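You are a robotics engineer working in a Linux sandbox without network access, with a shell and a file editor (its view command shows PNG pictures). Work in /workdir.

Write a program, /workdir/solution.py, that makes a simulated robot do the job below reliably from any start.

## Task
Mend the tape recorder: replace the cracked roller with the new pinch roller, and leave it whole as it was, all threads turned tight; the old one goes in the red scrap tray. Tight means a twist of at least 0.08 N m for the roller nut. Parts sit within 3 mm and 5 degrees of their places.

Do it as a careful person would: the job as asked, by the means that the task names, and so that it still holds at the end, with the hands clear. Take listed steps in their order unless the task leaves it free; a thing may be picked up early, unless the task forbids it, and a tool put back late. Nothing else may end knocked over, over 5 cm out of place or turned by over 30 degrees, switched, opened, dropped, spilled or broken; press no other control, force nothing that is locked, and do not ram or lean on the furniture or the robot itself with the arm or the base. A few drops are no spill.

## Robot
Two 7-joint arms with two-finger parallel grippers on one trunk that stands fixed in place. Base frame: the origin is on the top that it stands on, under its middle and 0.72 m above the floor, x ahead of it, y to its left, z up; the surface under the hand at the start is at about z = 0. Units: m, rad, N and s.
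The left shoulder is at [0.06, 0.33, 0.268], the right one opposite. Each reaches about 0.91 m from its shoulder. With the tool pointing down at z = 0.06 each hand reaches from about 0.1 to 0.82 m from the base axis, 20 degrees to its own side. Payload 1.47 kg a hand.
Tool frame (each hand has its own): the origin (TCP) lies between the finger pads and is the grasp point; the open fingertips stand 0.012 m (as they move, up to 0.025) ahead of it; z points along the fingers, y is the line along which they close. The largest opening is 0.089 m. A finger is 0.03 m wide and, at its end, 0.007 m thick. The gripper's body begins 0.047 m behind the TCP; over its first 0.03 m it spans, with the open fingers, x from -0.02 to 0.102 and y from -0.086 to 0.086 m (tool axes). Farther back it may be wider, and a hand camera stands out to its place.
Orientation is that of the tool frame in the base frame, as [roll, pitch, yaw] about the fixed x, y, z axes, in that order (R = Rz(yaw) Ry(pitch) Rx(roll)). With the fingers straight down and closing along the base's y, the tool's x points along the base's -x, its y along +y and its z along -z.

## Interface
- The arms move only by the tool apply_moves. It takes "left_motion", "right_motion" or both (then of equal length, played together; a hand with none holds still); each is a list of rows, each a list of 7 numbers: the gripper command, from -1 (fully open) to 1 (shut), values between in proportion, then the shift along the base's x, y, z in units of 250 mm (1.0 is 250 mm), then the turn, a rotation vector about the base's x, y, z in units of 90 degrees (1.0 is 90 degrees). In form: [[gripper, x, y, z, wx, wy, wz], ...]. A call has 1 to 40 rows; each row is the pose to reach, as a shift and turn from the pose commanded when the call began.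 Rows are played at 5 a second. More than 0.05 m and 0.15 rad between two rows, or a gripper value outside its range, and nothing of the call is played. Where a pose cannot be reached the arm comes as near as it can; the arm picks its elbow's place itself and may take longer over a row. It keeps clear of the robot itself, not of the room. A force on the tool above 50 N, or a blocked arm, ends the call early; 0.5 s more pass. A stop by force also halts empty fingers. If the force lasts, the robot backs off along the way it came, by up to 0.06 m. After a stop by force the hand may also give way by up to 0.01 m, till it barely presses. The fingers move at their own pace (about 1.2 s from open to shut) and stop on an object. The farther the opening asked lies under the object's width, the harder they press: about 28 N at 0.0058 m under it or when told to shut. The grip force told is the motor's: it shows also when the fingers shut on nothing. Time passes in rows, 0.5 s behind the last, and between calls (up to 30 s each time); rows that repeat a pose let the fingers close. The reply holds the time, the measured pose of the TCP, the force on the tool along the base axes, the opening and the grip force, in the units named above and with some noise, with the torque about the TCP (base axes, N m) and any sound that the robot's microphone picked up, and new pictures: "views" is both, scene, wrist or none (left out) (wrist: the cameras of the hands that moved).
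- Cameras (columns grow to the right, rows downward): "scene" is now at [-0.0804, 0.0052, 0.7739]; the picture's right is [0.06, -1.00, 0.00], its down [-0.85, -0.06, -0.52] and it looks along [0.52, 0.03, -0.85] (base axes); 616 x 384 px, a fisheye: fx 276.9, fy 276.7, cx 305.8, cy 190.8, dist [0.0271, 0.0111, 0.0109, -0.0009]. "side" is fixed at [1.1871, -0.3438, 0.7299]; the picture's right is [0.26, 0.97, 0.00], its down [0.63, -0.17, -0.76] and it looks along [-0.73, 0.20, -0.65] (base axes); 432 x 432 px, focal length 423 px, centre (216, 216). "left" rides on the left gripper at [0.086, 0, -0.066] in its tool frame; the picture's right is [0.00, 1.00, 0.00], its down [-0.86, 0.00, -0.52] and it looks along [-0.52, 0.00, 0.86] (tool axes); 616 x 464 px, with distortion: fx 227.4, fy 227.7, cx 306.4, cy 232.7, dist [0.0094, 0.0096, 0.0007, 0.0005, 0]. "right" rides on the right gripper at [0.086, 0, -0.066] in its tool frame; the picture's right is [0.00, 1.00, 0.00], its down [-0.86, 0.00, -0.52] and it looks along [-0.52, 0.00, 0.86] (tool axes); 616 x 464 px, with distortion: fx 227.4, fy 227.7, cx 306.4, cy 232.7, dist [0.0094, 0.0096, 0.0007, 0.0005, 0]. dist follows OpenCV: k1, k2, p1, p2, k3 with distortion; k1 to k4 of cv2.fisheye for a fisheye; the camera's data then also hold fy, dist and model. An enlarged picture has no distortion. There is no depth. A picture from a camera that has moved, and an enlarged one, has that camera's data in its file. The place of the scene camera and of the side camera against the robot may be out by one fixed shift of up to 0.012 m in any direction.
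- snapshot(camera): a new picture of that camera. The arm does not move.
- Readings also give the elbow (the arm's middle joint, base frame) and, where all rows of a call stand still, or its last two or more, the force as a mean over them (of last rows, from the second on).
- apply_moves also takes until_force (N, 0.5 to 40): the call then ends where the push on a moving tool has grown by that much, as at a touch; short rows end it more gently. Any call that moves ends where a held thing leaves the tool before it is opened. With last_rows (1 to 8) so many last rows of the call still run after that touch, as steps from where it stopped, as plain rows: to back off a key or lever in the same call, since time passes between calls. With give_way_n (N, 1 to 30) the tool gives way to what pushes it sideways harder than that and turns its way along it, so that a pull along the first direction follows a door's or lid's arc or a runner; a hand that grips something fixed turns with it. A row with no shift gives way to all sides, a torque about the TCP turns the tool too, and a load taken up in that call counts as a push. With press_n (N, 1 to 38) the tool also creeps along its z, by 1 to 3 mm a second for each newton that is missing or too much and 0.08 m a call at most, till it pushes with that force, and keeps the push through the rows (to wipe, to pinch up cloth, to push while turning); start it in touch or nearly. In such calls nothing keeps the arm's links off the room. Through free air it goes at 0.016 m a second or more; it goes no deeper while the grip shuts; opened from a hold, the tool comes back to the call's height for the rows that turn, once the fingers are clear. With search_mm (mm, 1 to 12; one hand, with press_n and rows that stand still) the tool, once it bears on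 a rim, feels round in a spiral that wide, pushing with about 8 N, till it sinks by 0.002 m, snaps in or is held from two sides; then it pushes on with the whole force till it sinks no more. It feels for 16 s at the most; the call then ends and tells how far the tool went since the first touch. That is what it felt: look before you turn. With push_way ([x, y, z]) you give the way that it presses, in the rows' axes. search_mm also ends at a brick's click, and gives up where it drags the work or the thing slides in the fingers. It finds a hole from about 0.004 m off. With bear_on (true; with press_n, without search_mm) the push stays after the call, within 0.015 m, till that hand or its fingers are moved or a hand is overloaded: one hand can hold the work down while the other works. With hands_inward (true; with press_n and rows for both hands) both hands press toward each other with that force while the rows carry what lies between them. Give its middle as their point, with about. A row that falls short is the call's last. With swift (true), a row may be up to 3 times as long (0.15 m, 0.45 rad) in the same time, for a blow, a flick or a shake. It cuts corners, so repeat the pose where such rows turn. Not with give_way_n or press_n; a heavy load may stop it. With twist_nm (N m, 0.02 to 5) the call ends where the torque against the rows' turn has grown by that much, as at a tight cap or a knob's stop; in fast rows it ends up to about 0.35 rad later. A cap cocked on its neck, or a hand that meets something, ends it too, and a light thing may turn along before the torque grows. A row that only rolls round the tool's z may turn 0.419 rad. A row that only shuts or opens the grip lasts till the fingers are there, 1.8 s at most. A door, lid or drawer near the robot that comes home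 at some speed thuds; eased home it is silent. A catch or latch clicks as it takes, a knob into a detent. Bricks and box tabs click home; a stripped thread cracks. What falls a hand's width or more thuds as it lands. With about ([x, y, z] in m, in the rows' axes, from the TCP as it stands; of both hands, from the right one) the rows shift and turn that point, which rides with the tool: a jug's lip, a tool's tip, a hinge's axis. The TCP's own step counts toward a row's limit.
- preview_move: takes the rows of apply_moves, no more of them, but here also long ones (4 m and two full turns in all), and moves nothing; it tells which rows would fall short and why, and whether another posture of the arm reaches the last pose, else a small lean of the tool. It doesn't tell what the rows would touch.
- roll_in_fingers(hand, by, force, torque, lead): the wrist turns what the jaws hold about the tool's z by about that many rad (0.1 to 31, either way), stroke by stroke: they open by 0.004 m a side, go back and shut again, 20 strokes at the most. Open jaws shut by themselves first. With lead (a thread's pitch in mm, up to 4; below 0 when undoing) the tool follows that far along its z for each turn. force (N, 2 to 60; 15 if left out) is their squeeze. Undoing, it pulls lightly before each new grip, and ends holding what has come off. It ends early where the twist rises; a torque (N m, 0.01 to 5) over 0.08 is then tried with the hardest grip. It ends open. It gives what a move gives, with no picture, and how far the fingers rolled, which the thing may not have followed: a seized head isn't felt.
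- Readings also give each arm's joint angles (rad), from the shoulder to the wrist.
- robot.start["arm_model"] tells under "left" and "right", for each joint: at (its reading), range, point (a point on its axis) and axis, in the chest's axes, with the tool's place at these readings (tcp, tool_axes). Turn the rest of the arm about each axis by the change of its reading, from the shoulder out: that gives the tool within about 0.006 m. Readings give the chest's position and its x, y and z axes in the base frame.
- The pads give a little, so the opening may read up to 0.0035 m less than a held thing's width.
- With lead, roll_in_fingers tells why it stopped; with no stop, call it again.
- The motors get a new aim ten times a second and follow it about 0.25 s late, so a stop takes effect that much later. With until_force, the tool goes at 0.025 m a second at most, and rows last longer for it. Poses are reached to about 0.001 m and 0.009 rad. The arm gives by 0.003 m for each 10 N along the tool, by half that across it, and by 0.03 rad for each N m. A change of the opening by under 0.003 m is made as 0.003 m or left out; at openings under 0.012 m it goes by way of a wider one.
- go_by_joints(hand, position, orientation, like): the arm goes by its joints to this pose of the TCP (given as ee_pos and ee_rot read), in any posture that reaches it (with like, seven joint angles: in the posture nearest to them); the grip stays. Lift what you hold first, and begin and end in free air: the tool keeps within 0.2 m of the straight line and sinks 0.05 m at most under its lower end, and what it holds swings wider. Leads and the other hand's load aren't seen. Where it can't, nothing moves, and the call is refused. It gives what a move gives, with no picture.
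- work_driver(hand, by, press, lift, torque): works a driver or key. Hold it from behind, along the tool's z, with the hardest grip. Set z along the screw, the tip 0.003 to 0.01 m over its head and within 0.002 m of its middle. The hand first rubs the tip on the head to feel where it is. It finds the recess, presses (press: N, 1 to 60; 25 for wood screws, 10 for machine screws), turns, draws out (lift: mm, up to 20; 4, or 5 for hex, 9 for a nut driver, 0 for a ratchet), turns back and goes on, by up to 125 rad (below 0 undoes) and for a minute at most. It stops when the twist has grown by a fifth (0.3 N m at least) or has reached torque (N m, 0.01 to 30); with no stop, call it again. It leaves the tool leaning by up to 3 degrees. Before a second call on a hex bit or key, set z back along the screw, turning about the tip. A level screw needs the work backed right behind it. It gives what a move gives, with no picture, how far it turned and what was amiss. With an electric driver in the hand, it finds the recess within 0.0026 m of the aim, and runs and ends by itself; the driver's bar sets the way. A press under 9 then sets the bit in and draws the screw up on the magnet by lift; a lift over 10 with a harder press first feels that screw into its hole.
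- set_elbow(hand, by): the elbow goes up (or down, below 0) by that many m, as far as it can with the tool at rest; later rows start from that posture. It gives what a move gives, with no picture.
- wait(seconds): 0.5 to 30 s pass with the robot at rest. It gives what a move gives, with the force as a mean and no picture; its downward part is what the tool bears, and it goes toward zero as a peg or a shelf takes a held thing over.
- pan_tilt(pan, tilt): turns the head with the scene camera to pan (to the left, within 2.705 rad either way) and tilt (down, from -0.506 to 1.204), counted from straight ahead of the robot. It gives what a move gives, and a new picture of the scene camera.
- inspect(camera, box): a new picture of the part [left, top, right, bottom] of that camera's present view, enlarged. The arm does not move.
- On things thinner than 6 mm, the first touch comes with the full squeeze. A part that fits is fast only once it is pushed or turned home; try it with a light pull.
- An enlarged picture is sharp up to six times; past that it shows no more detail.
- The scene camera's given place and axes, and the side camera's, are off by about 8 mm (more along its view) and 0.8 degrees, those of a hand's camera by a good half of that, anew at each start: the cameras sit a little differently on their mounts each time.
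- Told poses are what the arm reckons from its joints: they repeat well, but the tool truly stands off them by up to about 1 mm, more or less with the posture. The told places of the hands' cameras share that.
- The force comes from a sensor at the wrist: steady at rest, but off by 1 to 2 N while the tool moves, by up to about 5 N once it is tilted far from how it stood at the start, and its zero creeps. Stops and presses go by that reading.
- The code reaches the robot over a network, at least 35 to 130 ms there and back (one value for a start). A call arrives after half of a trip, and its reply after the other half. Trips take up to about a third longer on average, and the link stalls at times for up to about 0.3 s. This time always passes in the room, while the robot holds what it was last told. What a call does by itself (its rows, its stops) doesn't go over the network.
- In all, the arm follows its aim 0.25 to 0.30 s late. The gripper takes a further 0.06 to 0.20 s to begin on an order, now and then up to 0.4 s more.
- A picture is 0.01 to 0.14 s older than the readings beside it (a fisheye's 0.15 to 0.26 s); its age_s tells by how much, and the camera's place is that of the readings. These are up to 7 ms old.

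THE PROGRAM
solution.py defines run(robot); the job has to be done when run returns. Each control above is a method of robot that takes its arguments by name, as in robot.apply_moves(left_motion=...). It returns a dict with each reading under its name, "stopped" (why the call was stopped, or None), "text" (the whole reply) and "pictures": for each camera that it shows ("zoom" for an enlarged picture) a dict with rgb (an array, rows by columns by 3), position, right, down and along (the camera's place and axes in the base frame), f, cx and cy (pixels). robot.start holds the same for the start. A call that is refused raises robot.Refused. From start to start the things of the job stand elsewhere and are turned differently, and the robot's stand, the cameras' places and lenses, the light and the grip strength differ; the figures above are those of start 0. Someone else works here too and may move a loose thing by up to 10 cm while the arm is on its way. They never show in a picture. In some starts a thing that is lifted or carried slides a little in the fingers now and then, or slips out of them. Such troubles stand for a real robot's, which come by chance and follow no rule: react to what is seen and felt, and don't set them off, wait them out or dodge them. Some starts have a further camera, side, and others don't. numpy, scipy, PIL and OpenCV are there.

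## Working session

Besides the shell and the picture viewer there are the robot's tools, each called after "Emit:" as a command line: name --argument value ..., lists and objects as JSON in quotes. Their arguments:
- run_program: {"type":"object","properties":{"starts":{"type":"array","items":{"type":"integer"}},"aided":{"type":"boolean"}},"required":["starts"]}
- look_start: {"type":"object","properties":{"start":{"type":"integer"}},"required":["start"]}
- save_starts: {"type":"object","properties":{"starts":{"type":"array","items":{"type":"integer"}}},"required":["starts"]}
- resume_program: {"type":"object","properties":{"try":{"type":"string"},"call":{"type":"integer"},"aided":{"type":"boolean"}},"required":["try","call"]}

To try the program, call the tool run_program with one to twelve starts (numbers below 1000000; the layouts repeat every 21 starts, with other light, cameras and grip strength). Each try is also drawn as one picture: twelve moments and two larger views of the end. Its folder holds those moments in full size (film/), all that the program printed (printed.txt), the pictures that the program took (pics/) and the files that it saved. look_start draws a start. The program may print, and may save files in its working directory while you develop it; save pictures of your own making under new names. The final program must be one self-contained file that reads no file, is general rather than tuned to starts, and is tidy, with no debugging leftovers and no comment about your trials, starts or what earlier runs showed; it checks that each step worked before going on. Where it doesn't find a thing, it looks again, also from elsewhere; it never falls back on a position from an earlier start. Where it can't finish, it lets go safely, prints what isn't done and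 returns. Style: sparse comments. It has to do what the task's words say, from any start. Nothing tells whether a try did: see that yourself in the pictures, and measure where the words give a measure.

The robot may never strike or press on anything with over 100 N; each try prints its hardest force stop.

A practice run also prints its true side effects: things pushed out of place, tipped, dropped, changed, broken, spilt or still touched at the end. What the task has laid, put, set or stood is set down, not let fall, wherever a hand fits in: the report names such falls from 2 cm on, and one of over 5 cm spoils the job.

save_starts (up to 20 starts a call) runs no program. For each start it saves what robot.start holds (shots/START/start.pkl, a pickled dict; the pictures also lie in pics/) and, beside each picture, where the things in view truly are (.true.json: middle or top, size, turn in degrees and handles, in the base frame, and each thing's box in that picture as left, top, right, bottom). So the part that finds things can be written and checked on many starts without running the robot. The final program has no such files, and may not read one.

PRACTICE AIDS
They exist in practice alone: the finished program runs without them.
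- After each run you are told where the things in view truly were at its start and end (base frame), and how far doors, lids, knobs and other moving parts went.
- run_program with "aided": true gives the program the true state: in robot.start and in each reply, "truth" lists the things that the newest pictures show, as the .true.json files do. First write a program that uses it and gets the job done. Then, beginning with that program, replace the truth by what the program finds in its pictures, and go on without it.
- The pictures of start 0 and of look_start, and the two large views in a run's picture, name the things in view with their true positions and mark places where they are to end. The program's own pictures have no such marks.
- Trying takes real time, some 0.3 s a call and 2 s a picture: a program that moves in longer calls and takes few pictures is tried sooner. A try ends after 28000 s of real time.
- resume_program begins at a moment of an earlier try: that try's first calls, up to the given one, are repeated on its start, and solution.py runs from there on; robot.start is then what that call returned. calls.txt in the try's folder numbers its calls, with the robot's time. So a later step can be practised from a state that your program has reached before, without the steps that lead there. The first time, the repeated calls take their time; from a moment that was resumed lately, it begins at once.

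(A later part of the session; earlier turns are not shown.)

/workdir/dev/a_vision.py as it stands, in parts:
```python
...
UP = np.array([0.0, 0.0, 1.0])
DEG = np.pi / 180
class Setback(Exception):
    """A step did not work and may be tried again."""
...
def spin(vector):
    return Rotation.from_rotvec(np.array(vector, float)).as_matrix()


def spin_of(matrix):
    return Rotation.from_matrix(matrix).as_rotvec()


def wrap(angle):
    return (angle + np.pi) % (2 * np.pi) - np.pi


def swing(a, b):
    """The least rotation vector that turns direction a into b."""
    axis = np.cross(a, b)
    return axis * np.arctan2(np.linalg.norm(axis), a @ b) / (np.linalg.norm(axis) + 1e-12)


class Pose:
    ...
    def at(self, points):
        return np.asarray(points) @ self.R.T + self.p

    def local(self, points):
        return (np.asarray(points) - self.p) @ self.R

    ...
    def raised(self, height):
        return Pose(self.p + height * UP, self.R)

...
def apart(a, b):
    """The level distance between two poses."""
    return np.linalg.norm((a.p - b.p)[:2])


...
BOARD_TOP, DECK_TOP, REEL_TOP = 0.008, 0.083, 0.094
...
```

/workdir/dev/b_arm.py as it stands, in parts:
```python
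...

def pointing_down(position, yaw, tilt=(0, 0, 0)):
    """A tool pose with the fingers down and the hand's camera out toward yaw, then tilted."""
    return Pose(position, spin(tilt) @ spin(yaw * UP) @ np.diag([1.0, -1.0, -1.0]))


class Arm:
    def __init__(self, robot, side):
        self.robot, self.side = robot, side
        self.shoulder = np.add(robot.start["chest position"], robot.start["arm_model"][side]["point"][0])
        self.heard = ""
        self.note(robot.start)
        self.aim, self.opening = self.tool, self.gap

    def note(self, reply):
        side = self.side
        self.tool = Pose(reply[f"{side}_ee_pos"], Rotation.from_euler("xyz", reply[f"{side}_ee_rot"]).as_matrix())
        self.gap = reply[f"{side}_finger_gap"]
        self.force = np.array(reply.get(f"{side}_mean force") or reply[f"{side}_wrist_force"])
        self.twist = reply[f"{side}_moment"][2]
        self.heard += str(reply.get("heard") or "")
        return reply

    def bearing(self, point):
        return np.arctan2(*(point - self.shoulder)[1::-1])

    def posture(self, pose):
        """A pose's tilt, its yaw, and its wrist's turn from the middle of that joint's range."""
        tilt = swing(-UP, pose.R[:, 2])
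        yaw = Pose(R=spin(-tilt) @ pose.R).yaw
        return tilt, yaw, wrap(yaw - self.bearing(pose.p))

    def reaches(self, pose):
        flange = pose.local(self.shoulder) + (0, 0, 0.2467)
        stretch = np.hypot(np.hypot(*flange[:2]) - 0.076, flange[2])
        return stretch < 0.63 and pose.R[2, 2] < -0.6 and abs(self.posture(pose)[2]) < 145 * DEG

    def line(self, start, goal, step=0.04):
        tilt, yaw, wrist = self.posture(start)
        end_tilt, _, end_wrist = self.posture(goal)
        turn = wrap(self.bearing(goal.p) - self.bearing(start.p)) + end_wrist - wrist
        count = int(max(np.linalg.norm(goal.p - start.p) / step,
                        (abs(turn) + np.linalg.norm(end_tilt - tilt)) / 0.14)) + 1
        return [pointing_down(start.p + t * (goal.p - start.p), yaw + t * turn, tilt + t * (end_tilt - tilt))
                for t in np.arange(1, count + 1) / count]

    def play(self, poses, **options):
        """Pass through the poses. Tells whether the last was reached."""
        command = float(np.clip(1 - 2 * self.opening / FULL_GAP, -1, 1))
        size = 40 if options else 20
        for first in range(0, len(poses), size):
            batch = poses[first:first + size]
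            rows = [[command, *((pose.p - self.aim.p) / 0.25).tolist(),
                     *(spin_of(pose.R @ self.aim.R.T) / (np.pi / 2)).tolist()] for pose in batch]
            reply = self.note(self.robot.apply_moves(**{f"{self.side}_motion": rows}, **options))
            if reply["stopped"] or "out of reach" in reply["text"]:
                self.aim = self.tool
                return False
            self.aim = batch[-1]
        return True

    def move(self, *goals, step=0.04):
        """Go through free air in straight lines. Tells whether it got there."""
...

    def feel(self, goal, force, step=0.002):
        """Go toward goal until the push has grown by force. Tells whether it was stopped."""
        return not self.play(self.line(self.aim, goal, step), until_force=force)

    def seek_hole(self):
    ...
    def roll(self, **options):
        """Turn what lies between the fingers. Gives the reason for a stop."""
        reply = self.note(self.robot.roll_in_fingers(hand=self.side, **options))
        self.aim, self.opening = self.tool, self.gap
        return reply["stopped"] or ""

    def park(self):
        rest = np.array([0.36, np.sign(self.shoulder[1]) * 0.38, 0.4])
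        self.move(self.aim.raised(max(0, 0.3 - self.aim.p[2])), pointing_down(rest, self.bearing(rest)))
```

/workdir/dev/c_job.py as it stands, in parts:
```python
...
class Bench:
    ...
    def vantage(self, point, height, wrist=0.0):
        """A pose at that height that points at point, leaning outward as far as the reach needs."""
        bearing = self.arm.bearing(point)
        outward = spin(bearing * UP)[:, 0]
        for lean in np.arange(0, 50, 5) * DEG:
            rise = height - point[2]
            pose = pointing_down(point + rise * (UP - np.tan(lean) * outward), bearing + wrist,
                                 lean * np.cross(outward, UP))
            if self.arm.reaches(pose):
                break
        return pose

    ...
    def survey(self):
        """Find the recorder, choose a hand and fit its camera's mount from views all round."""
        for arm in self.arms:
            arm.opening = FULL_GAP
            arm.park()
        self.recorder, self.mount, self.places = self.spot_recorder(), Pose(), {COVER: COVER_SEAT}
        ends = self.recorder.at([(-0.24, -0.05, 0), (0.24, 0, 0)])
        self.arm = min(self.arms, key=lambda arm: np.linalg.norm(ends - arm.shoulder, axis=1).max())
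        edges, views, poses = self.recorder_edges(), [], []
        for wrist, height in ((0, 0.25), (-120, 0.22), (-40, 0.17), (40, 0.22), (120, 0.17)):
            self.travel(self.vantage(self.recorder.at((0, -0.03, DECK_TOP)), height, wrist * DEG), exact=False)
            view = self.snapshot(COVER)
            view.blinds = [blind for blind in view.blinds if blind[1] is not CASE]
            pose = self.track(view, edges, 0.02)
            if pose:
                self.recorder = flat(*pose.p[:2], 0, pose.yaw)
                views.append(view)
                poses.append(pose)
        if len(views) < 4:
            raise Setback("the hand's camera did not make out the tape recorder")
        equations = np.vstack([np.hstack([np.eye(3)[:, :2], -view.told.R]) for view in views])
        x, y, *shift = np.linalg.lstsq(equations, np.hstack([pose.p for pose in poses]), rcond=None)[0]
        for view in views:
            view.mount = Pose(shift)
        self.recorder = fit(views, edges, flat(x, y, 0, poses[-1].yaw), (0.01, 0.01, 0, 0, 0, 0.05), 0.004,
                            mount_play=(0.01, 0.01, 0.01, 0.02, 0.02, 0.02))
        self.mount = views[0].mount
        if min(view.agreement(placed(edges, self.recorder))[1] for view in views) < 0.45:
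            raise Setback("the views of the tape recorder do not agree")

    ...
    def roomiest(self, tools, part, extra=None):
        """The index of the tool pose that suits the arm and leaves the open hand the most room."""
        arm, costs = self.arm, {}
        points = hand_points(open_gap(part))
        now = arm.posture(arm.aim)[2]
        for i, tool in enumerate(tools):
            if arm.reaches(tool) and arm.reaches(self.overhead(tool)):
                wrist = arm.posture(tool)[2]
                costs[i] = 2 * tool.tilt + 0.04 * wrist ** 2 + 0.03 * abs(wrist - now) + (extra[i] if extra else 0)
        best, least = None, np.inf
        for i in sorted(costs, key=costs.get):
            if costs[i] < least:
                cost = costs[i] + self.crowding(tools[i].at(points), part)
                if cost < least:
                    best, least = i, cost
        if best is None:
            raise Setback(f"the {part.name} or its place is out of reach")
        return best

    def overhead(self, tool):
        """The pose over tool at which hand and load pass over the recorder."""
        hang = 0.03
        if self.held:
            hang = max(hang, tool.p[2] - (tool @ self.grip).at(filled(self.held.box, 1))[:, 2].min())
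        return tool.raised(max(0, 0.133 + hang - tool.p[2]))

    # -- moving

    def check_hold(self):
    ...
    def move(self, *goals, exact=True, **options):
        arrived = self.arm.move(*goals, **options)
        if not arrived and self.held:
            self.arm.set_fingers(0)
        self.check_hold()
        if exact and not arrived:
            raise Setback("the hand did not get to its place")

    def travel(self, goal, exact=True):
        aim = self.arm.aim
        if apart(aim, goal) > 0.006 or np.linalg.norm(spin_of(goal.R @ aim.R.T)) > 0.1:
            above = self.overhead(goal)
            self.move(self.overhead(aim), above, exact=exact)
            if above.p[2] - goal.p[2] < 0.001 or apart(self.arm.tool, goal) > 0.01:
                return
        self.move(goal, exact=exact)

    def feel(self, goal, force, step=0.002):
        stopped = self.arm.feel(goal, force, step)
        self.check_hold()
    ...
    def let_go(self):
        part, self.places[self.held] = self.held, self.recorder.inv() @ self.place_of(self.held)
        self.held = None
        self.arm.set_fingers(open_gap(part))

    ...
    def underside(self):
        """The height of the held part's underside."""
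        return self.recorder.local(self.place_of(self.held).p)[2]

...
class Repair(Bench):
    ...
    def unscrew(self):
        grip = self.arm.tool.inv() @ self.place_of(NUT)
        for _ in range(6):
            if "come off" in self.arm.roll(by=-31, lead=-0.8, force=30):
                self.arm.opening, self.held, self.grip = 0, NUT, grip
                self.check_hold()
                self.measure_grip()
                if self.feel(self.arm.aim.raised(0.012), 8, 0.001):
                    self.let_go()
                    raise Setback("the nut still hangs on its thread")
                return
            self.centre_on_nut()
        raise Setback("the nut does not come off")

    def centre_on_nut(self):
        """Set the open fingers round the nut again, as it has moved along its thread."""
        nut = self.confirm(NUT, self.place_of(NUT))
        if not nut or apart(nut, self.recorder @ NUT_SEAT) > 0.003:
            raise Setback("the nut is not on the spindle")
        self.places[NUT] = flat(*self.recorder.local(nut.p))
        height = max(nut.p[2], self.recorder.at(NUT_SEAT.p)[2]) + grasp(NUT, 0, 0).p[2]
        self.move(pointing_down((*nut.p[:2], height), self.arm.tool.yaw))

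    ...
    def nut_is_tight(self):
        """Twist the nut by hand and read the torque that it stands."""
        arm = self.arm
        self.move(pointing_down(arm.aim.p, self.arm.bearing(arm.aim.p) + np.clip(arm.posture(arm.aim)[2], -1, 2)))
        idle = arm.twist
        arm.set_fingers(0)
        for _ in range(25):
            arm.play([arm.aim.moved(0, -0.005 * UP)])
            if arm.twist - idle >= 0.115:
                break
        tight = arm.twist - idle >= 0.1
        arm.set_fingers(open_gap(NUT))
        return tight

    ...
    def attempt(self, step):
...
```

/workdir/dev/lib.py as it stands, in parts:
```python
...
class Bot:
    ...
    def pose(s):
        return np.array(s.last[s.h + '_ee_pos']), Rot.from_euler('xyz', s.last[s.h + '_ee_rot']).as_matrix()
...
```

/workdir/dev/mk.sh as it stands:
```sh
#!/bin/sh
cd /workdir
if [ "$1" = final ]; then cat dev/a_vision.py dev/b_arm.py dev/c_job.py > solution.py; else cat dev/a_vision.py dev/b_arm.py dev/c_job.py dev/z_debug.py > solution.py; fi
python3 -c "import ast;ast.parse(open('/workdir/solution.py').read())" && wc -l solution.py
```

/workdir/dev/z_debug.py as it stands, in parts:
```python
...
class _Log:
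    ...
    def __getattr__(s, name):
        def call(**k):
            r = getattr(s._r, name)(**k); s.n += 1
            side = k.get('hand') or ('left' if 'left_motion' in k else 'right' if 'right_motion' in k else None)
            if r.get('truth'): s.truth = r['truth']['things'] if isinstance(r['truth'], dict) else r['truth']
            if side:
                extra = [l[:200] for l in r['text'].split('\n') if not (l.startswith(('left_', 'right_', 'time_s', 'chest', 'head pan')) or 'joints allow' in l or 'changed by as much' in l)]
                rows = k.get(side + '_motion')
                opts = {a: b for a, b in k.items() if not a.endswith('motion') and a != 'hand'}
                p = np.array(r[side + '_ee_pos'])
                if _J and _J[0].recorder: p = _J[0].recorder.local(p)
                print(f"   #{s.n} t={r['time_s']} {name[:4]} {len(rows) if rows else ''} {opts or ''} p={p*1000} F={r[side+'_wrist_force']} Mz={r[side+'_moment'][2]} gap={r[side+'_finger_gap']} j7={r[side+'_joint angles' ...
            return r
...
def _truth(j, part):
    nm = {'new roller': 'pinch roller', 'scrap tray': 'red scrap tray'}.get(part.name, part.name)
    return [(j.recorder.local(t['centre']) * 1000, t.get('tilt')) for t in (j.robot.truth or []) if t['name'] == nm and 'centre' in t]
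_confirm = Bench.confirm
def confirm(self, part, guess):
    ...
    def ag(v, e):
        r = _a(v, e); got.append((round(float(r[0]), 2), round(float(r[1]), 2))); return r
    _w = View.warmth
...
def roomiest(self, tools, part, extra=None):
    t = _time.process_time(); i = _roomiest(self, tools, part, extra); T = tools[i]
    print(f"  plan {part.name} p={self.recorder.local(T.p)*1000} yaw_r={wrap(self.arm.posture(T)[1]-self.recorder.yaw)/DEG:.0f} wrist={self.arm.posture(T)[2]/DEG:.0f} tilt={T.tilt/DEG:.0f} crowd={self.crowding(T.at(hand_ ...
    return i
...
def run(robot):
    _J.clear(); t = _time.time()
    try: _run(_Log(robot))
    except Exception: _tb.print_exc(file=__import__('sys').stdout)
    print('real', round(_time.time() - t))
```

Emit:
run_program --starts '[3,13,11,0]' --aided true

```text
start 3: the program ran to its end; ended at 297 s after 71 calls; force stops 0; side effects: none; picture: runs/021_start3/film.png
truly, at the start (base frame, m): tape recorder middle [0.476, 0.01, 0.061], turned 168.0 degrees; pinch roller middle [0.699, 0.024, 0.014], turned 168.0 degrees; head cover middle [0.488, 0.067, 0.101], turned 168.0 degrees; red scrap tray inside top [0.245, 0.1, 0.012], turned 168.0 degrees; red scrap tray middle [0.245, 0.1, 0.019], turned 168.0 degrees; repair board middle [0.476, 0.01, 0.004], turned 168.0 degrees
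truly, at the end (base frame, m): tape recorder middle [0.476, 0.01, 0.061], turned 168.0 degrees; pinch roller middle [0.699, 0.024, 0.014], turned 168.0 degrees; roller nut middle [0.406, 0.097, 0.089], turned 127.0 degrees; head cover middle [0.222, -0.012, 0.026], turned 168.0 degrees; cracked roller middle [0.454, 0.079, 0.095], turned 168.0 degrees; red scrap tray inside top [0.245, 0.1, 0.012], turned 168.0 degrees; repair board middle [0.476, 0.01, 0.004], turned 168.0 degrees; red scrap tray middle [0.245, 0.1, 0.019], turned 168.0 degrees
et to its place
   #60 t=282.5 appl 2  p=[ 54.7 -56.6 163.5] F=[0.1, 0.0, -0.3] Mz=0.0 gap=0.0213 j7=3.06 
  plan roller nut p=[105.  -40.4 112. ] yaw_r=104 wrist=-50 tilt=1 crowd=0.46 extra=0.0 cpu=0.1
   #61 t=283.7 appl 12  p=[ 54.7 -56.6 163.5] F=[0.0, 0.0, -0.2] Mz=0.0 gap=0.0213 j7=3.06 ['left hand out of reach, approached as far as the arm can: row 2 (row 2: joint 7 at its end (1 is at the shoulder); short by 0.005 m and 0.14 rad)']
   #62 t=284.9 appl 3  p=[ 54.7 -56.6 163.5] F=[0.1, -0.1, -0.3] Mz=0.0 gap=0.0213 j7=3.06 
setback: the hand did not get to its place
   #63 t=286.0 appl 2  p=[ 54.7 -56.6 163.5] F=[0.0, 0.0, -0.5] Mz=0.0 gap=0.0213 j7=3.06 
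  plan roller nut p=[105.  -40.4 112. ] yaw_r=104 wrist=-50 tilt=1 crowd=0.46 extra=0.0 cpu=0.1
   #64 t=287.1 appl 12  p=[ 54.7 -56.6 163.5] F=[0.0, 0.0, -0.4] Mz=0.0 gap=0.0213 j7=3.06 ['left hand out of reach, approached as far as the arm can: row 2 (row 2: joint 7 at its end (1 is at the shoulder); short by 0.005 m and 0.14 rad)']
   #65 t=288.4 appl 3  p=[ 54.7 -56.6 163.5] F=[0.0, -0.1, -0.5] Mz=0.01 gap=0.0213 j7=3.06 
setback: the hand did not get to its place
   #66 t=289.4 appl 2  p=[ 54.7 -56.6 163.5] F=[0.0, 0.1, -0.4] Mz=0.0 gap=0.0213 j7=3.06 
  plan roller nut p=[105.  -40.4 112. ] yaw_r=104 wrist=-50 tilt=1 crowd=0.46 extra=0.0 cpu=0.1
   #67 t=290.6 appl 12  p=[ 54.7 -56.6 163.5] F=[-0.1, 0.0, -0.4] Mz=0.0 gap=0.0213 j7=3.06 ['left hand out of reach, approached as far as the arm can: row 2 (row 2: joint 7 at its end (1 is at the shoulder); short by 0.005 m and 0.14 rad)']
   #68 t=291.9 appl 3  p=[ 54.7 -56.6 163.5] F=[-0.1, 0.0, -0.4] Mz=0.0 gap=0.0213 j7=3.06 
setback: the hand did not get to its place
   #69 t=293.1 appl 28 {'until_force': 3} p=[ 56.2 -56.3 151.6] F=[0.4, -0.2, -0.4] Mz=0.01 gap=0.0213 j7=3.056 ['left hand out of reach, approached as far as the arm can: row 3 (row 3: joint 7 at its end (1 is at the shoulder); short by 0.003 m and 0.017 rad)']
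   #70 t=294.8 appl 3  p=[ 56.2 -56.3 151.7] F=[0.2, -0.2, -0.3] Mz=0.01 gap=0.0343 j7=3.056 
   #71 t=296.8 appl 20  p=[ 61.8 -67.2 303. ] F=[0.1, -0.4, -0.1] Mz=0.0 gap=0.0343 j7=3.06 ['left hand out of reach, approached as far as the arm can: row 6 (row 6: joint 7 at its end (1 is at the shoulder); short by 0.015 m and 0.14 rad)']
NOT DONE: take the roller nut off
NOT DONE: put the cracked roller in the scrap tray
NOT DONE: fit the new roller
NOT DONE: screw the roller nut tight
NOT DONE: press the head cover on
real 545

start 13: the program ran to its end; ended at 288 s after 71 calls; force stops 0; side effects: none; picture: runs/021_start13/film.png
truly, at the start (base frame, m): tape recorder middle [0.507, 0.002, 0.061], turned 170.0 degrees; pinch roller middle [0.729, 0.025, 0.014], turned 170.0 degrees; head cover middle [0.517, 0.059, 0.101], turned 170.0 degrees; red scrap tray inside top [0.272, 0.083, 0.012], turned 170.0 degrees; repair board middle [0.507, 0.002, 0.004], turned 170.0 degrees; red scrap tray middle [0.272, 0.083, 0.019], turned 170.0 degrees
truly, at the end (base frame, m): tape recorder middle [0.507, 0.002, 0.061], turned 170.0 degrees; pinch roller middle [0.729, 0.025, 0.014], turned 170.0 degrees; roller nut middle [0.435, 0.06, 0.089], turned -58.0 degrees; head cover middle [0.253, -0.029, 0.026], turned 170.0 degrees; cracked roller middle [0.482, 0.07, 0.095], turned 170.0 degrees; red scrap tray inside top [0.272, 0.084, 0.012], turned 170.0 degrees; repair board middle [0.507, 0.002, 0.004], turned 170.0 degrees; red scrap tray middle [0.272, 0.084, 0.019], turned 170.0 degrees
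   #60 t=274.0 appl 2  p=[ 52.  -57.3 162.9] F=[-0.1, -0.3, 0.5] Mz=0.01 gap=0.0211 j7=3.061 
  plan roller nut p=[105.3 -39.8 111.2] yaw_r=105 wrist=-47 tilt=0 crowd=0.51 extra=0.0 cpu=0.1
   #61 t=275.1 appl 13  p=[ 52.  -57.3 162.9] F=[-0.1, -0.3, 0.2] Mz=0.01 gap=0.0211 j7=3.061 ['left hand out of reach, approached as far as the arm can: row 2 (row 2: joint 7 at its end (1 is at the shoulder); short by 0.005 m and 0.14 rad)']
   #62 t=276.3 appl 3  p=[ 52.  -57.3 162.9] F=[-0.1, -0.3, 0.4] Mz=0.01 gap=0.0211 j7=3.061 
setback: the hand did not get to its place
   #63 t=277.2 appl 2  p=[ 52.  -57.3 162.9] F=[0.0, -0.2, 0.4] Mz=0.01 gap=0.0211 j7=3.061 
  plan roller nut p=[105.3 -39.8 111.2] yaw_r=105 wrist=-47 tilt=0 crowd=0.51 extra=0.0 cpu=0.1
   #64 t=278.4 appl 13  p=[ 52.  -57.3 162.9] F=[0.0, -0.5, 0.4] Mz=0.01 gap=0.0211 j7=3.061 ['left hand out of reach, approached as far as the arm can: row 2 (row 2: joint 7 at its end (1 is at the shoulder); short by 0.005 m and 0.14 rad)']
   #65 t=279.5 appl 3  p=[ 51.9 -57.3 162.9] F=[0.0, -0.5, 0.2] Mz=0.01 gap=0.0211 j7=3.061 
setback: the hand did not get to its place
   #66 t=280.5 appl 2  p=[ 51.9 -57.3 162.9] F=[-0.1, -0.3, 0.3] Mz=0.01 gap=0.0211 j7=3.061 
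  plan roller nut p=[105.3 -39.8 111.2] yaw_r=105 wrist=-47 tilt=0 crowd=0.51 extra=0.0 cpu=0.1
   #67 t=281.6 appl 13  p=[ 51.9 -57.3 162.9] F=[-0.1, -0.4, 0.2] Mz=0.01 gap=0.0211 j7=3.061 ['left hand out of reach, approached as far as the arm can: row 2 (row 2: joint 7 at its end (1 is at the shoulder); short by 0.005 m and 0.14 rad)']
   #68 t=282.8 appl 3  p=[ 52.  -57.3 162.9] F=[0.0, -0.4, 0.3] Mz=0.01 gap=0.0211 j7=3.061 
setback: the hand did not get to its place
   #69 t=284.9 appl 28 {'until_force': 3} p=[ 53.  -56.8 131.3] F=[0.0, -0.8, 0.1] Mz=0.01 gap=0.0211 j7=3.061 ['left hand out of reach, approached as far as the arm can: row 7 (row 7: joint 7 at its end (1 is at the shoulder); short by 0.004 m and 0.0 rad)']
   #70 t=286.5 appl 3  p=[ 53.  -56.8 131.3] F=[0.0, -0.8, 0.5] Mz=0.01 gap=0.0343 j7=3.061 
   #71 t=288.4 appl 20  p=[ 56.3 -62.3 300.7] F=[0.3, -0.8, 0.4] Mz=0.01 gap=0.0343 j7=3.063 ['left hand out of reach, approached as far as the arm can: row 6 (row 6: joint 7 at its end (1 is at the shoulder); short by 0.009 m and 0.087 rad)']
NOT DONE: take the roller nut off
NOT DONE: put the cracked roller in the scrap tray
NOT DONE: fit the new roller
NOT DONE: screw the roller nut tight
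NOT DONE: press the head cover on
real 528

start 11: the program ran to its end; ended at 607 s after 164 calls; force stops 0; side effects: none; picture: runs/021_start11/film.png
truly, at the start (base frame, m): tape recorder middle [0.379, 0.05, 0.061], turned 47.0 degrees; pinch roller middle [0.277, -0.149, 0.014], turned 47.0 degrees; head cover middle [0.422, 0.011, 0.101], turned 47.0 degrees; red scrap tray inside top [0.574, 0.203, 0.012], turned 47.0 degrees; red scrap tray middle [0.574, 0.203, 0.019], turned 47.0 degrees; repair board middle [0.379, 0.05, 0.004], turned 47.0 degrees
truly, at the end (base frame, m): tape recorder middle [0.379, 0.051, 0.061], turned 47.0 degrees; pinch roller middle [0.449, 0.035, 0.095], turned 96.0 degrees; roller nut middle [0.449, 0.035, 0.108], turned 35.0 degrees; head cover middle [0.421, 0.011, 0.101], turned 47.0 degrees; cracked roller middle [0.576, 0.201, 0.018], turned 47.0 degrees; red scrap tray inside top [0.574, 0.203, 0.012], turned 47.0 degrees
] F=[-0.6, 0.2, 0.2] Mz=0.0 gap=0.0716 j7=0.955 
   #143 t=574.5 appl 10 {'until_force': 5} p=[246.   75.9  46.3] F=[0.1, 0.2, 0.2] Mz=0.0 gap=0.0716 j7=0.965 
   #144 t=576.2 appl 3  p=[246.   75.9  46.5] F=[-0.1, 0.0, 0.7] Mz=0.01 gap=0.0532 j7=0.972 
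   #145 t=579.0 appl 11  p=[246.1  75.7  82.4] F=[-0.2, 0.0, -0.1] Mz=-0.01 gap=0.0532 j7=0.962 
  plan head cover p=[ -0.1 -57.8 121.7] yaw_r=0 wrist=90 tilt=0 crowd=0.00 extra=None cpu=0.0
   #146 t=582.1 appl 12  p=[ -0.4 -57.7 171.5] F=[0.2, 0.0, -0.1] Mz=0.0 gap=0.0532 j7=1.606 
   #147 t=583.1 appl 2  p=[ -0.  -57.8 161.7] F=[-0.1, 0.3, -0.3] Mz=0.0 gap=0.0532 j7=1.613 
  #148 confirm head cover guess [  0.1 -58.  122.9] -> [ -0.2 -57.3 122.8] tilt 0.3 yaw 0.2 [(1.0, 0.92), (1.0, 0.82), (0.83, 0.89), (1.0, 0.92), (1.0, 0.82), (0.83, 0.89)] grip [-0.2 -0.5 38.9] [ 0.4 -0.2  0. ] [(array([ -0.5, -57.7, 141. ]), 0)]
  #149 track [378.6  50.6  -0.2] 48.34 [0.36, 0.84]
   #150 t=584.3 appl 2  p=[  0.4 -58.2 157.7] F=[-0.4, 0.4, -0.4] Mz=0.01 gap=0.0532 j7=1.618 
   #151 t=590.3 appl 26 {'until_force': 4} p=[ -0.  -58.2 123.2] F=[-0.5, 0.5, 1.0] Mz=-0.02 gap=0.0532 j7=1.642 
   #152 t=591.5 appl 3  p=[ -0.  -58.3 123. ] F=[-0.9, 1.3, 4.3] Mz=-0.07 gap=0.0532 j7=1.639 
   #153 t=592.7 appl 3  p=[ -0.1 -58.5 122.9] F=[-2.3, 2.1, 6.4] Mz=-0.1 gap=0.0532 j7=1.637 
   #154 t=593.9 appl 3  p=[  0.  -58.5 122.8] F=[-3.3, 1.7, 10.0] Mz=-0.09 gap=0.0532 j7=1.635 
   #155 t=595.1 appl 3  p=[ -0.1 -58.5 122.8] F=[-2.8, 2.6, 13.2] Mz=-0.11 gap=0.0532 j7=1.635 
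   #156 t=596.3 appl 3  p=[ -0.1 -58.6 122.7] F=[-3.7, 3.6, 15.3] Mz=-0.13 gap=0.0532 j7=1.635 
   #157 t=597.5 appl 3  p=[ -0.1 -58.6 122.5] F=[-4.8, 3.0, 18.1] Mz=-0.12 gap=0.0532 j7=1.635 
   #158 t=598.7 appl 3  p=[ -0.2 -58.2 121.7] F=[-4.0, 3.8, 20.2] Mz=-0.17 gap=0.0532 j7=1.635 ['heard: snap']
   #159 t=600.3 appl 5  p=[ -0.1 -58.1 121.7] F=[0.4, -0.4, 0.4] Mz=-0.02 gap=0.0532 j7=1.634 
   #160 t=601.9 appl 3  p=[ -0.1 -58.1 121.7] F=[0.3, 0.2, 0.0] Mz=0.0 gap=0.0712 j7=1.635 
   #161 t=603.5 appl 5  p=[  0.4 -58.1 171.8] F=[-0.2, 0.2, 0.0] Mz=0.0 gap=0.0712 j7=1.599 
  #162 track [378.6  50.7  -0.2] 48.31 [0.8, 0.9]
  #163 confirm head cover guess [ -0.2 -57.8  82.8] -> [ -0.4 -57.6  82.8] tilt 0.4 yaw -0.1 [(1.0, 1.0), (1.0, 0.82), (0.83, 0.93), (1.0, 1.0), (1.0, 0.82), (0.83, 0.93)]  [(array([ -1.4, -58.1, 101.2]), 0)]
done: press the head cover on
   #164 t=607.4 appl 15  p=[233.7 233.4 400.1] F=[-0.3, -0.2, 0.0] Mz=0.01 gap=0.0712 j7=0.14 
real 1217

start 0: the program ran to its end; ended at 90 s after 156 calls; force stops 0; side effects: recorder leaflet is still touched; picture: runs/021_start0/film.png
truly, at the start (base frame, m): tape recorder middle [0.513, -0.146, 0.061], turned 140.0 degrees; pinch roller middle [0.716, -0.238, 0.014], turned 140.0 degrees; head cover middle [0.55, -0.102, 0.101], turned 140.0 degrees; red scrap tray inside top [0.35, 0.042, 0.012], turned 140.0 degrees; recorder leaflet middle [0.391, -0.496, 0.107], turned 134.0 degrees; red scrap tray middle [0.35, 0.042, 0.019], turned 140.0 degrees; repair board middle [0.513, -0.146, 0.004], turned 140.0 degrees
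truly, at the end (base frame, m): tape recorder middle [0.513, -0.146, 0.061], turned 140.0 degrees; pinch roller middle [0.716, -0.238, 0.014], turned 140.0 degrees; head cover middle [0.55, -0.102, 0.101], turned 140.0 degrees; red scrap tray inside top [0.35, 0.042, 0.012], turned 140.0 degrees; recorder leaflet middle [0.51, -0.369, 0.132], turned 133.0 degrees; repair board middle [0.513, -0.146, 0.004], turned 140.0 degrees; red scrap tray middle [0.35, 0.042, 0.019], turned 140.0 degrees
 81.5] -> [ -4.  -54.5  81.7] tilt 1.3 yaw 0.2 [(0.96, 1.0), (1.0, 0.77), (0.81, 0.89), (0.96, 1.0), (1.0, 0.76), (0.81, 0.87)]  [(array([-11.8, -66.2, 101. ]), 0)]
  plan head cover p=[ -4.  -54.5 120.3] yaw_r=-180 wrist=-65 tilt=0 crowd=0.00 extra=None cpu=0.0
   #148 t=83.5 appl 8  p=[ 69.3 102.1 282.8] F=[-0.2, -0.1, 0.1] Mz=0.0 gap=0.0708 j7=-3.061 ['right hand out of reach, approached as far as the arm can: row 2 (row 2: joint 7 at its end (1 is at the shoulder); short by 0.035 m and 0.122 rad)']
setback: the hand did not get to its place
   #149 t=84.9 appl 3  p=[ 69.3 102.1 282.8] F=[0.1, 0.0, -0.1] Mz=0.0 gap=0.0768 j7=-3.061 
   #150 t=85.9 appl 2  p=[ 69.3 102.1 282.8] F=[0.2, -0.1, 0.2] Mz=0.0 gap=0.0768 j7=-3.061 
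   #151 t=86.8 appl 19  p=[ 69.3 102.1 282.8] F=[-0.1, -0.2, 0.2] Mz=0.0 gap=0.0768 j7=-3.061 ["right hand out of reach, approached as far as the arm can: row 2 (row 2: the arm would meet the robot's body; short by 0.014 m and 0.14 rad)"]
  #152 confirm scrap tray guess [235.3 -31.7  12.1] -> [235.2 -31.6  12.3] tilt 0.0 yaw -179.8 [(1.0, 0.92), (1.0, 0.92), (1.0, 0.92), (1.0, 0.92), (1.0, 0.92), (1.0, 0.92), 0.35]  [(array([234. , -48.9,  19. ]), 0)]
   #153 t=88.0 appl 16  p=[ 69.3 102.1 282.8] F=[0.1, -0.3, -0.1] Mz=0.0 gap=0.0768 j7=-3.061 ['right hand out of reach, approached as far as the arm can: row 2 (row 2: joint 7 at its end (1 is at the shoulder); short by 0.014 m and 0.14 rad)']
  #154 confirm head cover guess [ -4.  -54.5  81.7] -> [ -3.9 -54.5  81.7] tilt 1.3 yaw 0.4 [(0.96, 1.0), (1.0, 0.7), (0.81, 0.86), (0.96, 1.0), (1.0, 0.7), (0.81, 0.86)]  [(array([-11.8, -66.2, 101. ]), 0)]
  plan head cover p=[ -3.9 -54.5 120.3] yaw_r=-180 wrist=-65 tilt=0 crowd=0.00 extra=None cpu=0.0
   #155 t=89.3 appl 8  p=[ 69.3 102.1 282.7] F=[-0.1, 0.0, 0.2] Mz=0.0 gap=0.0708 j7=-3.061 ['right hand out of reach, approached as far as the arm can: row 2 (row 2: joint 7 at its end (1 is at the shoulder); short by 0.035 m and 0.122 rad)']
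setback: the hand did not get to its place
   #156 t=90.2 appl 12  p=[ 67.6 104.  300.8] F=[-0.2, -0.1, 0.0] Mz=-0.01 gap=0.0708 j7=-3.068 ["right hand out of reach, approached as far as the arm can: row 2 (row 2: the arm would meet the robot's body; short by 0.02 m and 0.105 rad)"]
NOT DONE: take the head cover off
NOT DONE: take the roller nut off
NOT DONE: put the cracked roller in the scrap tray
NOT DONE: fit the new roller
NOT DONE: screw the roller nut tight
NOT DONE: press the head cover on
real 261
```

```bash
cd /workdir; cut -c1-290 runs/021_start0/printed.txt | sed 's/ appl / /; s/until_force/uf/; s/array//g; s/hand out of reach, approached as far as the arm can//' | head -32; grep -n "#4[89] \|#5[0-4] " runs/021_start3/printed.txt | cut -c1-260
```

```text
   #1 t=4.6 20  p=[364.3 319.2 379.3] F=[-0.1, -0.2, 0.0] Mz=0.01 gap=0.0888 j7=-0.459 
   #2 t=6.3 6  p=[360.1 380.6 400. ] F=[0.1, 0.2, -0.2] Mz=0.01 gap=0.0888 j7=0.026 
   #3 t=8.9 20  p=[ 428.9 -382.6  335.2] F=[0.1, -0.2, -0.2] Mz=-0.01 gap=0.0888 j7=-3.063 ["right : row 10 (row 10: the arm would meet the robot's body; short by 0.008 m and 0.157 rad)", 'the right forearm leant on something, up to 1
    sweep [(0.5, [0.526, -0.14, 0.0])]
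   #5 t=13.3 20  p=[-77.1 249.8 335.3] F=[0.1, -0.2, -0.1] Mz=-0.01 gap=0.0888 j7=-3.061 ["right : row 2 (row 2: the arm would meet the robot's body; short by 0.017 m and 0.14 rad)"]
    sweep [(0.46, [0.003, 0.025, 0.0])]
  #6 track [ 509.4 -154.    -2.3] 140.17 [0.97, 0.68]
   #7 t=15.7 10  p=[-73.9 195.4 321. ] F=[-0.1, -0.2, 0.0] Mz=-0.01 gap=0.0888 j7=-3.06 ["right : row 3 (row 3: the arm would meet the robot's body; short by 0.037 m and 0.052 rad)", 'the right forearm leant on something, up to 7 N']
  #8 track [ 509.8 -153.5   -1.9] 140.15 [0.99, 0.7]
   #9 t=16.8 15  p=[-74.1 196.2 321.1] F=[0.1, -0.1, 0.3] Mz=-0.01 gap=0.0888 j7=-3.06 ["right : row 2 (row 2: the arm would meet the robot's body; short by 0.022 m and 0.14 rad)"]
  #10 track [ 509.8 -153.4   -2.2] 140.18 [0.99, 0.71]
   #11 t=17.8 20  p=[-74.  196.4 321.1] F=[-0.2, 0.0, 0.2] Mz=-0.01 gap=0.0888 j7=-3.06 ["right : row 2 (row 2: the arm would meet the robot's body; short by 0.011 m and 0.14 rad)"]
  #12 track [ 509.8 -153.4   -2.2] 140.19 [0.99, 0.69]
   #13 t=18.9 20  p=[-74.  196.3 321.1] F=[-0.2, 0.1, 0.3] Mz=-0.01 gap=0.0888 j7=-3.06 ["right : row 2 (row 2: the arm would meet the robot's body; short by 0.009 m and 0.14 rad)"]
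  #14 track [ 509.8 -153.4   -2.2] 140.18 [0.99, 0.69]
  survey right [ 498.6 -145.3    0. ] 140.22 mount [12.8  0.5  0.8] [-3.9  1.2  0.5]
done: find the tape recorder
   #15 t=20.0 20  p=[-87.6 195.4 321.1] F=[0.0, 0.0, 0.4] Mz=-0.01 gap=0.0888 j7=-3.06 ["right : row 2 (row 2: the arm would meet the robot's body; short by 0.018 m and 0.14 rad)"]
    sweep [(0.42, [-0.233, 0.129, 0.008]), (0.38, [0.136, 0.199, 0.008]), (0.35, [-0.408, 0.202, 0.008])]
  #17 confirm scrap tray guess [-232.9  129.2    8. ] -> None [(1.0, 0.41), (1.0, 0.41), (1.0, 0.41), (1.0, 0.39), (1.0, 0.39), (1.0, 0.39)]  
  #18 confirm scrap tray guess [135.7 199.2   8. ] -> None [(1.0, 0.39), (1.0, 0.39), (1.0, 0.39), (1.0, 0.41), (1.0, 0.41), (1.0, 0.41)]  
  #19 confirm scrap tray guess [-408.  202.    8.] -> None [(0.85, 0.41), (0.85, 0.41), (0.85, 0.41), (0.85, 0.41), (0.85, 0.41), (0.85, 0.41)]  
   #20 t=21.8 20  p=[-87.6 195.4 321.1] F=[-0.1, -0.1, 0.1] Mz=-0.01 gap=0.0888 j7=-3.06 ["right : row 2 (row 2: the arm would meet the robot's body; short by 0.018 m and 0.14 rad)"]
    sweep [(0.43, [-0.233, 0.129, 0.008]), (0.39, [0.136, 0.199, 0.008]), (0.35, [-0.408, 0.202, 0.008])]
  #22 confirm scrap tray guess [-232.9  129.2    8. ] -> None [(1.0, 0.41), (1.0, 0.41), (1.0, 0.41), (1.0, 0.4), (1.0, 0.4), (1.0, 0.4)]  
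  #23 confirm scrap tray guess [135.7 199.2   8. ] -> None [(1.0, 0.34), (1.0, 0.34), (1.0, 0.34), (1.0, 0.41), (1.0, 0.41), (1.0, 0.41)]  
  #24 confirm scrap tray guess [-408.  202.    8.] -> None [(0.78, 0.45), (0.78, 0.45), (0.78, 0.45), (0.91, 0.39), (0.91, 0.39), (0.91, 0.39)]  
   #25 t=23.6 20  p=[-87.6 195.4 321.1] F=[0.1, -0.1, 0.3] Mz=-0.01 gap=0.0888 j7=-3.06 ["right : row 2 (row 2: the arm would meet the robot's body; short by 0.024 m and 0.14 rad)"]
    sweep [(0.44, [-0.236, 0.129, 0.008]), (0.38, [0.136, 0.199, 0.008]), (0.36, [-0.408, 0.202, 0.008])]
  #27 confirm scrap tray guess [-235.7  129.5    8. ] -> None [(1.0, 0.42), (1.0, 0.42), (1.0, 0.42), (1.0, 0.35), (1.0, 0.35), (1.0, 0.35)]  
  #28 confirm scrap tray guess [135.7 199.2   8. ] -> None [(1.0, 0.36), (1.0, 0.36), (1.0, 0.36), (1.0, 0.4), (1.0, 0.4), (1.0, 0.4)]  
  #29 confirm scrap tray guess [-408.  202.    8.] -> None [(0.93, 0.38), (0.93, 0.38), (0.93, 0.38), (0.93, 0.37), (0.93, 0.37), (0.93, 0.37)]  
55:   #48 t=206.4 appl 2  p=[ 35.2 -62.4 133.1] F=[-0.3, -0.2, 0.2] Mz=0.0 gap=0.0324 j7=3.067 
56:   #49 t=267.6 roll  {'by': -31, 'lead': -0.8, 'force': 30} p=[ 34.3 -62.7 140.4] F=[-0.3, -0.5, -0.2] Mz=0.0 gap=0.0213 j7=3.004 ['fingers rolled: -12.566', 'strokes: 5', 'stopped: it has come off its thread and is still held']
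57:  #50 confirm roller nut guess [ 34.5 -62.7 112.4] -> [ 34.4 -62.8 111.4] tilt 0.5 yaw -167.9 [(0.95, 0.93), (1.0, 1.0), (0.8, 0.94), (0.95, 0.95), (1.0, 1.0), (0.8, 0.92)] grip [-0.2  0.4 29. ] [-0.5 -1.   0. ] [(array([ 35.5, -62.7, 118. ]), 0)]
58:   #51 t=271.1 appl 13 {'until_force': 8} p=[ 34.7 -62.4 152.4] F=[-0.4, -0.1, -0.7] Mz=0.02 gap=0.0213 j7=2.937 
60:   #52 t=273.2 appl 16  p=[ 54.8 -56.  162.7] F=[-0.1, 0.0, -0.2] Mz=0.01 gap=0.0213 j7=3.06 ['left hand out of reach, approached as far as the arm can: row 6 (row 6: joint 7 at its end (1 is at the shoulder); short by 0.006 m and 0.14 rad)']
61:   #53 t=274.4 appl 3  p=[ 54.7 -56.5 162.8] F=[-0.1, -0.2, -0.2] Mz=0.01 gap=0.0213 j7=3.06 
63:   #54 t=275.6 appl 2  p=[ 54.8 -56.3 162.8] F=[0.1, 0.0, -0.2] Mz=0.01 gap=0.0213 j7=3.06 
```

View /workdir/runs/021_start0/film.png

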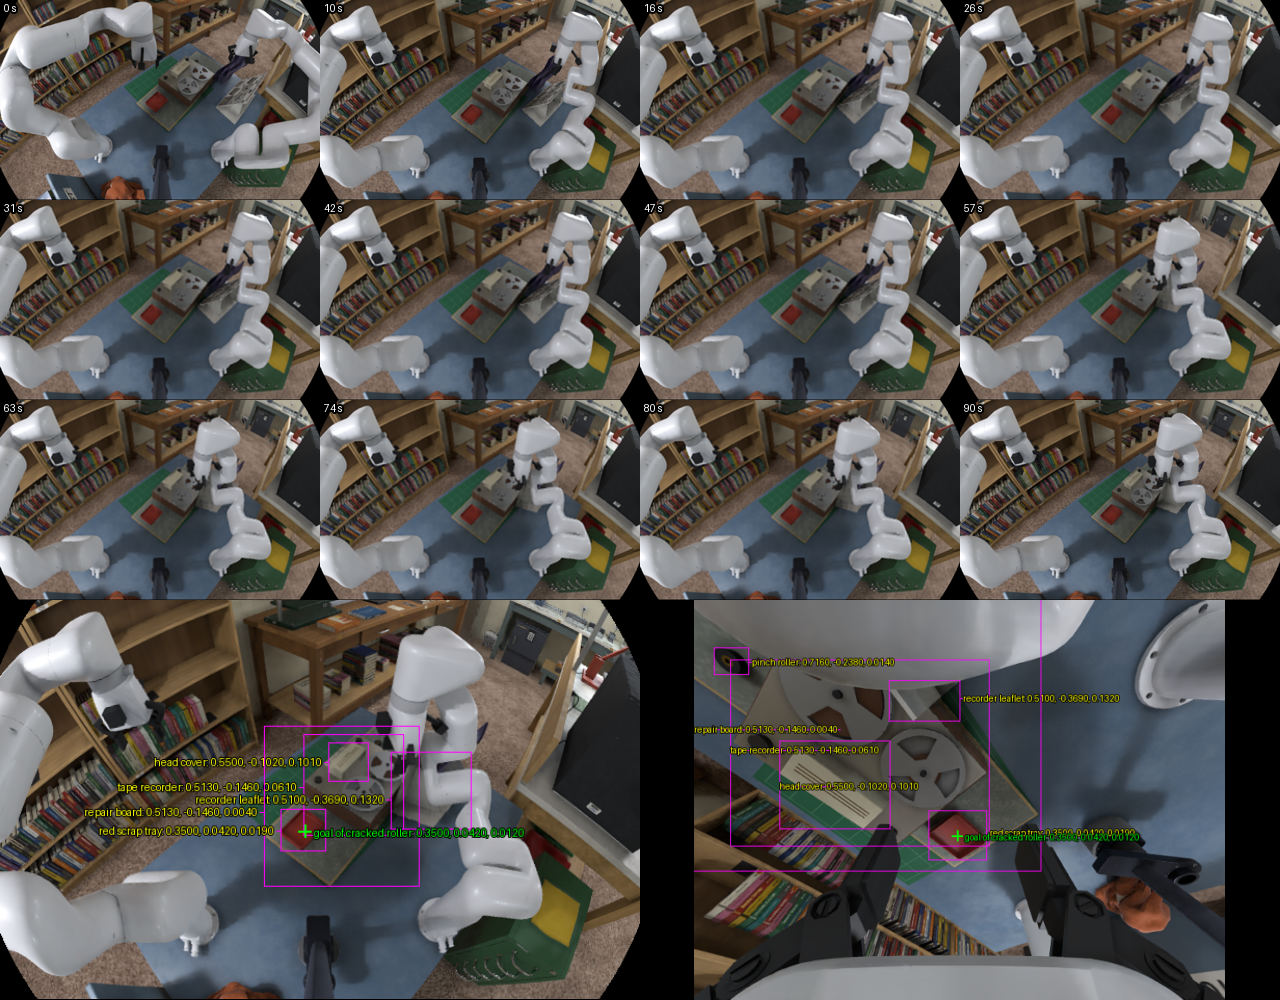

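```bash
cd /workdir; python3 - <<'E'
s=open('dev/b_arm.py').read()
s=s.replace('''        self.heard += str(reply.get("heard") or "")
''','''        self.heard += str(reply.get("heard") or "")
        self.elbow_height = reply[f"{side}_elbow"][2]
        self.wrist = reply[f"{side}_joint angles"][6] * np.sign(self.shoulder[1])
''')
a=s.index("    def posture(self"); b=s.index("    def reaches(self")
s=s[:a]+'''    def wrist_for(self, pose):
        """About where the last joint will stand at a pose, counted from the middle of its range."""
        turn = tilt_and_yaw(pose)[1] - tilt_and_yaw(self.tool)[1]
        return wrap(self.wrist + turn - self.bearing(pose.p) + self.bearing(self.tool.p))

    def with_wrist(self, pose, wrist):
        """The pose turned about its z so that the last joint stands there."""
        return Pose(pose.p, pose.R @ spin((self.wrist_for(pose) - wrist) * UP))

    def eased(self, pose, limit=MAX_WRIST):
        return self.with_wrist(pose, np.clip(self.wrist_for(pose), -limit, limit))

'''+s[b:]
s=s.replace("abs(self.posture(pose)[2]) < 145 * DEG","abs(self.wrist_for(pose)) <= MAX_WRIST")
s=s.replace('''        tilt, yaw, wrist = self.posture(start)
        end_tilt, _, end_wrist = self.posture(goal)
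        turn = wrap(self.bearing(goal.p) - self.bearing(start.p)) + end_wrist - wrist
''','''        (tilt, yaw), (end_tilt, _) = tilt_and_yaw(start), tilt_and_yaw(goal)
        turn = wrap(self.bearing(goal.p) - self.bearing(start.p)) + self.wrist_for(goal) - self.wrist_for(start)
''')
s=s.replace('''def pointing_down(''','''MAX_WRIST = 130 * DEG


def pointing_down(''',1)
s=s.replace('''class Arm:''','''def tilt_and_yaw(tool):
    tilt = swing(-UP, tool.R[:, 2])
    return tilt, Pose(R=spin(-tilt) @ tool.R).yaw


class Arm:''')
s=s.replace('''        return not self.play(self.line(self.aim, goal, step), until_force=force)
''','''        arrived = self.play(self.line(self.aim, goal, step), until_force=force)
        if not arrived and not self.stopped:
            raise Setback("the hand fell short of its way")
        return not arrived
''')
s=s.replace('''            if reply["stopped"] or "out of reach" in reply["text"]:''','''            if self.stopped or "out of reach" in reply["text"]:''')
s=s.replace('''        side = self.side
        self.tool''','''        side, self.stopped = self.side, reply["stopped"] or ""
        self.tool''')
s=s.replace('''        reply = self.note(self.robot.roll_in_fingers(hand=self.side, **options))
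        self.aim, self.opening = self.tool, self.gap
        return reply["stopped"] or ""
''','''        self.note(self.robot.roll_in_fingers(hand=self.side, **options))
        self.aim, self.opening = self.tool, self.gap
        return self.stopped
''')
s=s.replace('''        self.move(self.aim.raised(max(0, 0.3 - self.aim.p[2])), pointing_down(rest, self.bearing(rest)))''','''        self.move(self.eased(self.aim.raised(max(0, 0.3 - self.aim.p[2]))), self.eased(pointing_down(rest, self.bearing(rest))))''')
open('dev/b_arm.py','w').write(s)

s=open('dev/c_job.py').read()
s=s.replace('''        bearing = self.arm.bearing(point)
        outward = spin(bearing * UP)[:, 0]
''','''        outward = spin(self.arm.bearing(point) * UP)[:, 0]
''').replace('''            pose = pointing_down(point + rise * (UP - np.tan(lean) * outward), bearing + wrist,
                                 lean * np.cross(outward, UP))
''','''            pose = self.arm.with_wrist(pointing_down(point + rise * (UP - np.tan(lean) * outward), 0,
                                                     lean * np.cross(outward, UP)), wrist)
''')
s=s.replace('''        for wrist, height in ((0, 0.25), (-120, 0.22), (-40, 0.17), (40, 0.22), (120, 0.17)):
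            self.travel(self.vantage(self.recorder.at((0, -0.03, DECK_TOP)), height, wrist * DEG), exact=False)
''','''        for wrist, x, height in ((0, 0, 0.25), (-120, -0.07, 0.22), (-40, 0.05, 0.17), (40, -0.07, 0.22),
                                 (120, 0.05, 0.17)):
            if not self.travel(self.vantage(self.recorder.at((x, -0.04, DECK_TOP)), height, wrist * DEG), exact=False):
                continue
''')
s=s.replace("mount_play=(0.01, 0.01, 0.01, 0.02, 0.02, 0.02))","mount_play=(0.01, 0.01, 0.01, 0.01, 0.01, 0.01))")
s=s.replace("        now = arm.posture(arm.aim)[2]\n","").replace("wrist = arm.posture(tool)[2]","wrist = arm.wrist_for(tool)").replace("abs(wrist - now)","abs(wrist - arm.wrist)")
s=s.replace('''            raise Setback("the hand did not get to its place")
''','''            raise Setback("the hand did not get to its place")
        return arrived
''')
a=s.index("    def travel(self"); b=s.index("    def feel(self")
s=s[:a]+'''    def travel(self, goal, exact=True):
        """Go to goal over the top of everything. Tells whether it got there."""
        aim = self.arm.aim
        if apart(aim, goal) > 0.006 or np.linalg.norm(spin_of(goal.R @ aim.R.T)) > 0.1:
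            above = self.overhead(goal)
            arrived = self.move(self.overhead(aim), above, exact=exact)
            if above.p[2] - goal.p[2] < 0.001 or not arrived:
                return arrived
        return self.move(goal, exact=exact)

'''+s[b:]
s=s.replace("if self.feel(self.arm.aim.raised(0.012), 8, 0.001):","if self.feel(self.arm.eased(self.arm.aim.raised(0.012), 160 * DEG), 8, 0.001):")
s=s.replace("self.move(pointing_down((*nut.p[:2], height), self.arm.tool.yaw))","self.move(self.arm.eased(pointing_down((*nut.p[:2], height), self.arm.tool.yaw), 150 * DEG))")
s=s.replace("        self.move(pointing_down(arm.aim.p, self.arm.bearing(arm.aim.p) + np.clip(arm.posture(arm.aim)[2], -1, 2)))\n","")
s=s.replace('''        if self.held:
            self.arm.feel(self.arm.aim.raised(-self.underside() - 0.005), 3, 0.005)
            self.let_go()
        if self.arm:
            self.arm.park()
''','''        """Set down whatever is still held, right below if need be, and draw the hand back."""
        def lower():
            if self.held and self.feel(self.arm.eased(self.arm.aim.raised(-self.underside() - 0.005)), 3, 0.005):
                self.let_go()

        if self.arm:
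            self.attempt(lower)
            self.arm.park()
''')
open('dev/c_job.py','w').write(s)
s=open('dev/z_debug.py').read()
s=s.replace("wrap(self.arm.posture(T)[1]-self.recorder.yaw)","wrap(tilt_and_yaw(T)[1]-self.recorder.yaw)").replace("self.arm.posture(T)[2]","self.arm.wrist_for(T)")
s=s.replace("""j7={r[side+'_joint angles'][6]}\"""","""j7={r[side+'_joint angles'][6]} el={r[side+'_elbow'][2]:.2f}\"""")
s=s.replace("r = _a(v, e); got.append((round(float(r[0]), 2), round(float(r[1]), 2))); return r","r = _a(v, e); got.append(int(100 * r[1]) if len(got) % 4 else f'{r[0]:.2f}'); len(got) % 4 == 1 and got.append(int(100 * r[1])); return r")
s=s.replace("(j.recorder.local(t['centre']) * 1000, t.get('tilt'))","f\"T{j.recorder.local(t['centre']) * 1000} {t.get('tilt')}\"")
s=s.replace("extra = [l[:200] for l in","extra = [l.replace('hand out of reach, approached as far as the arm can', 'SHORT')[:160] for l in")
s=s.replace("    print('real', round(_time.time() - t))","    print('real', round(_time.time() - t)); print(' ' * 4000)")
open('dev/z_debug.py','w').write(s)
E
dev/mk.sh
```

```text
1157 solution.py
```

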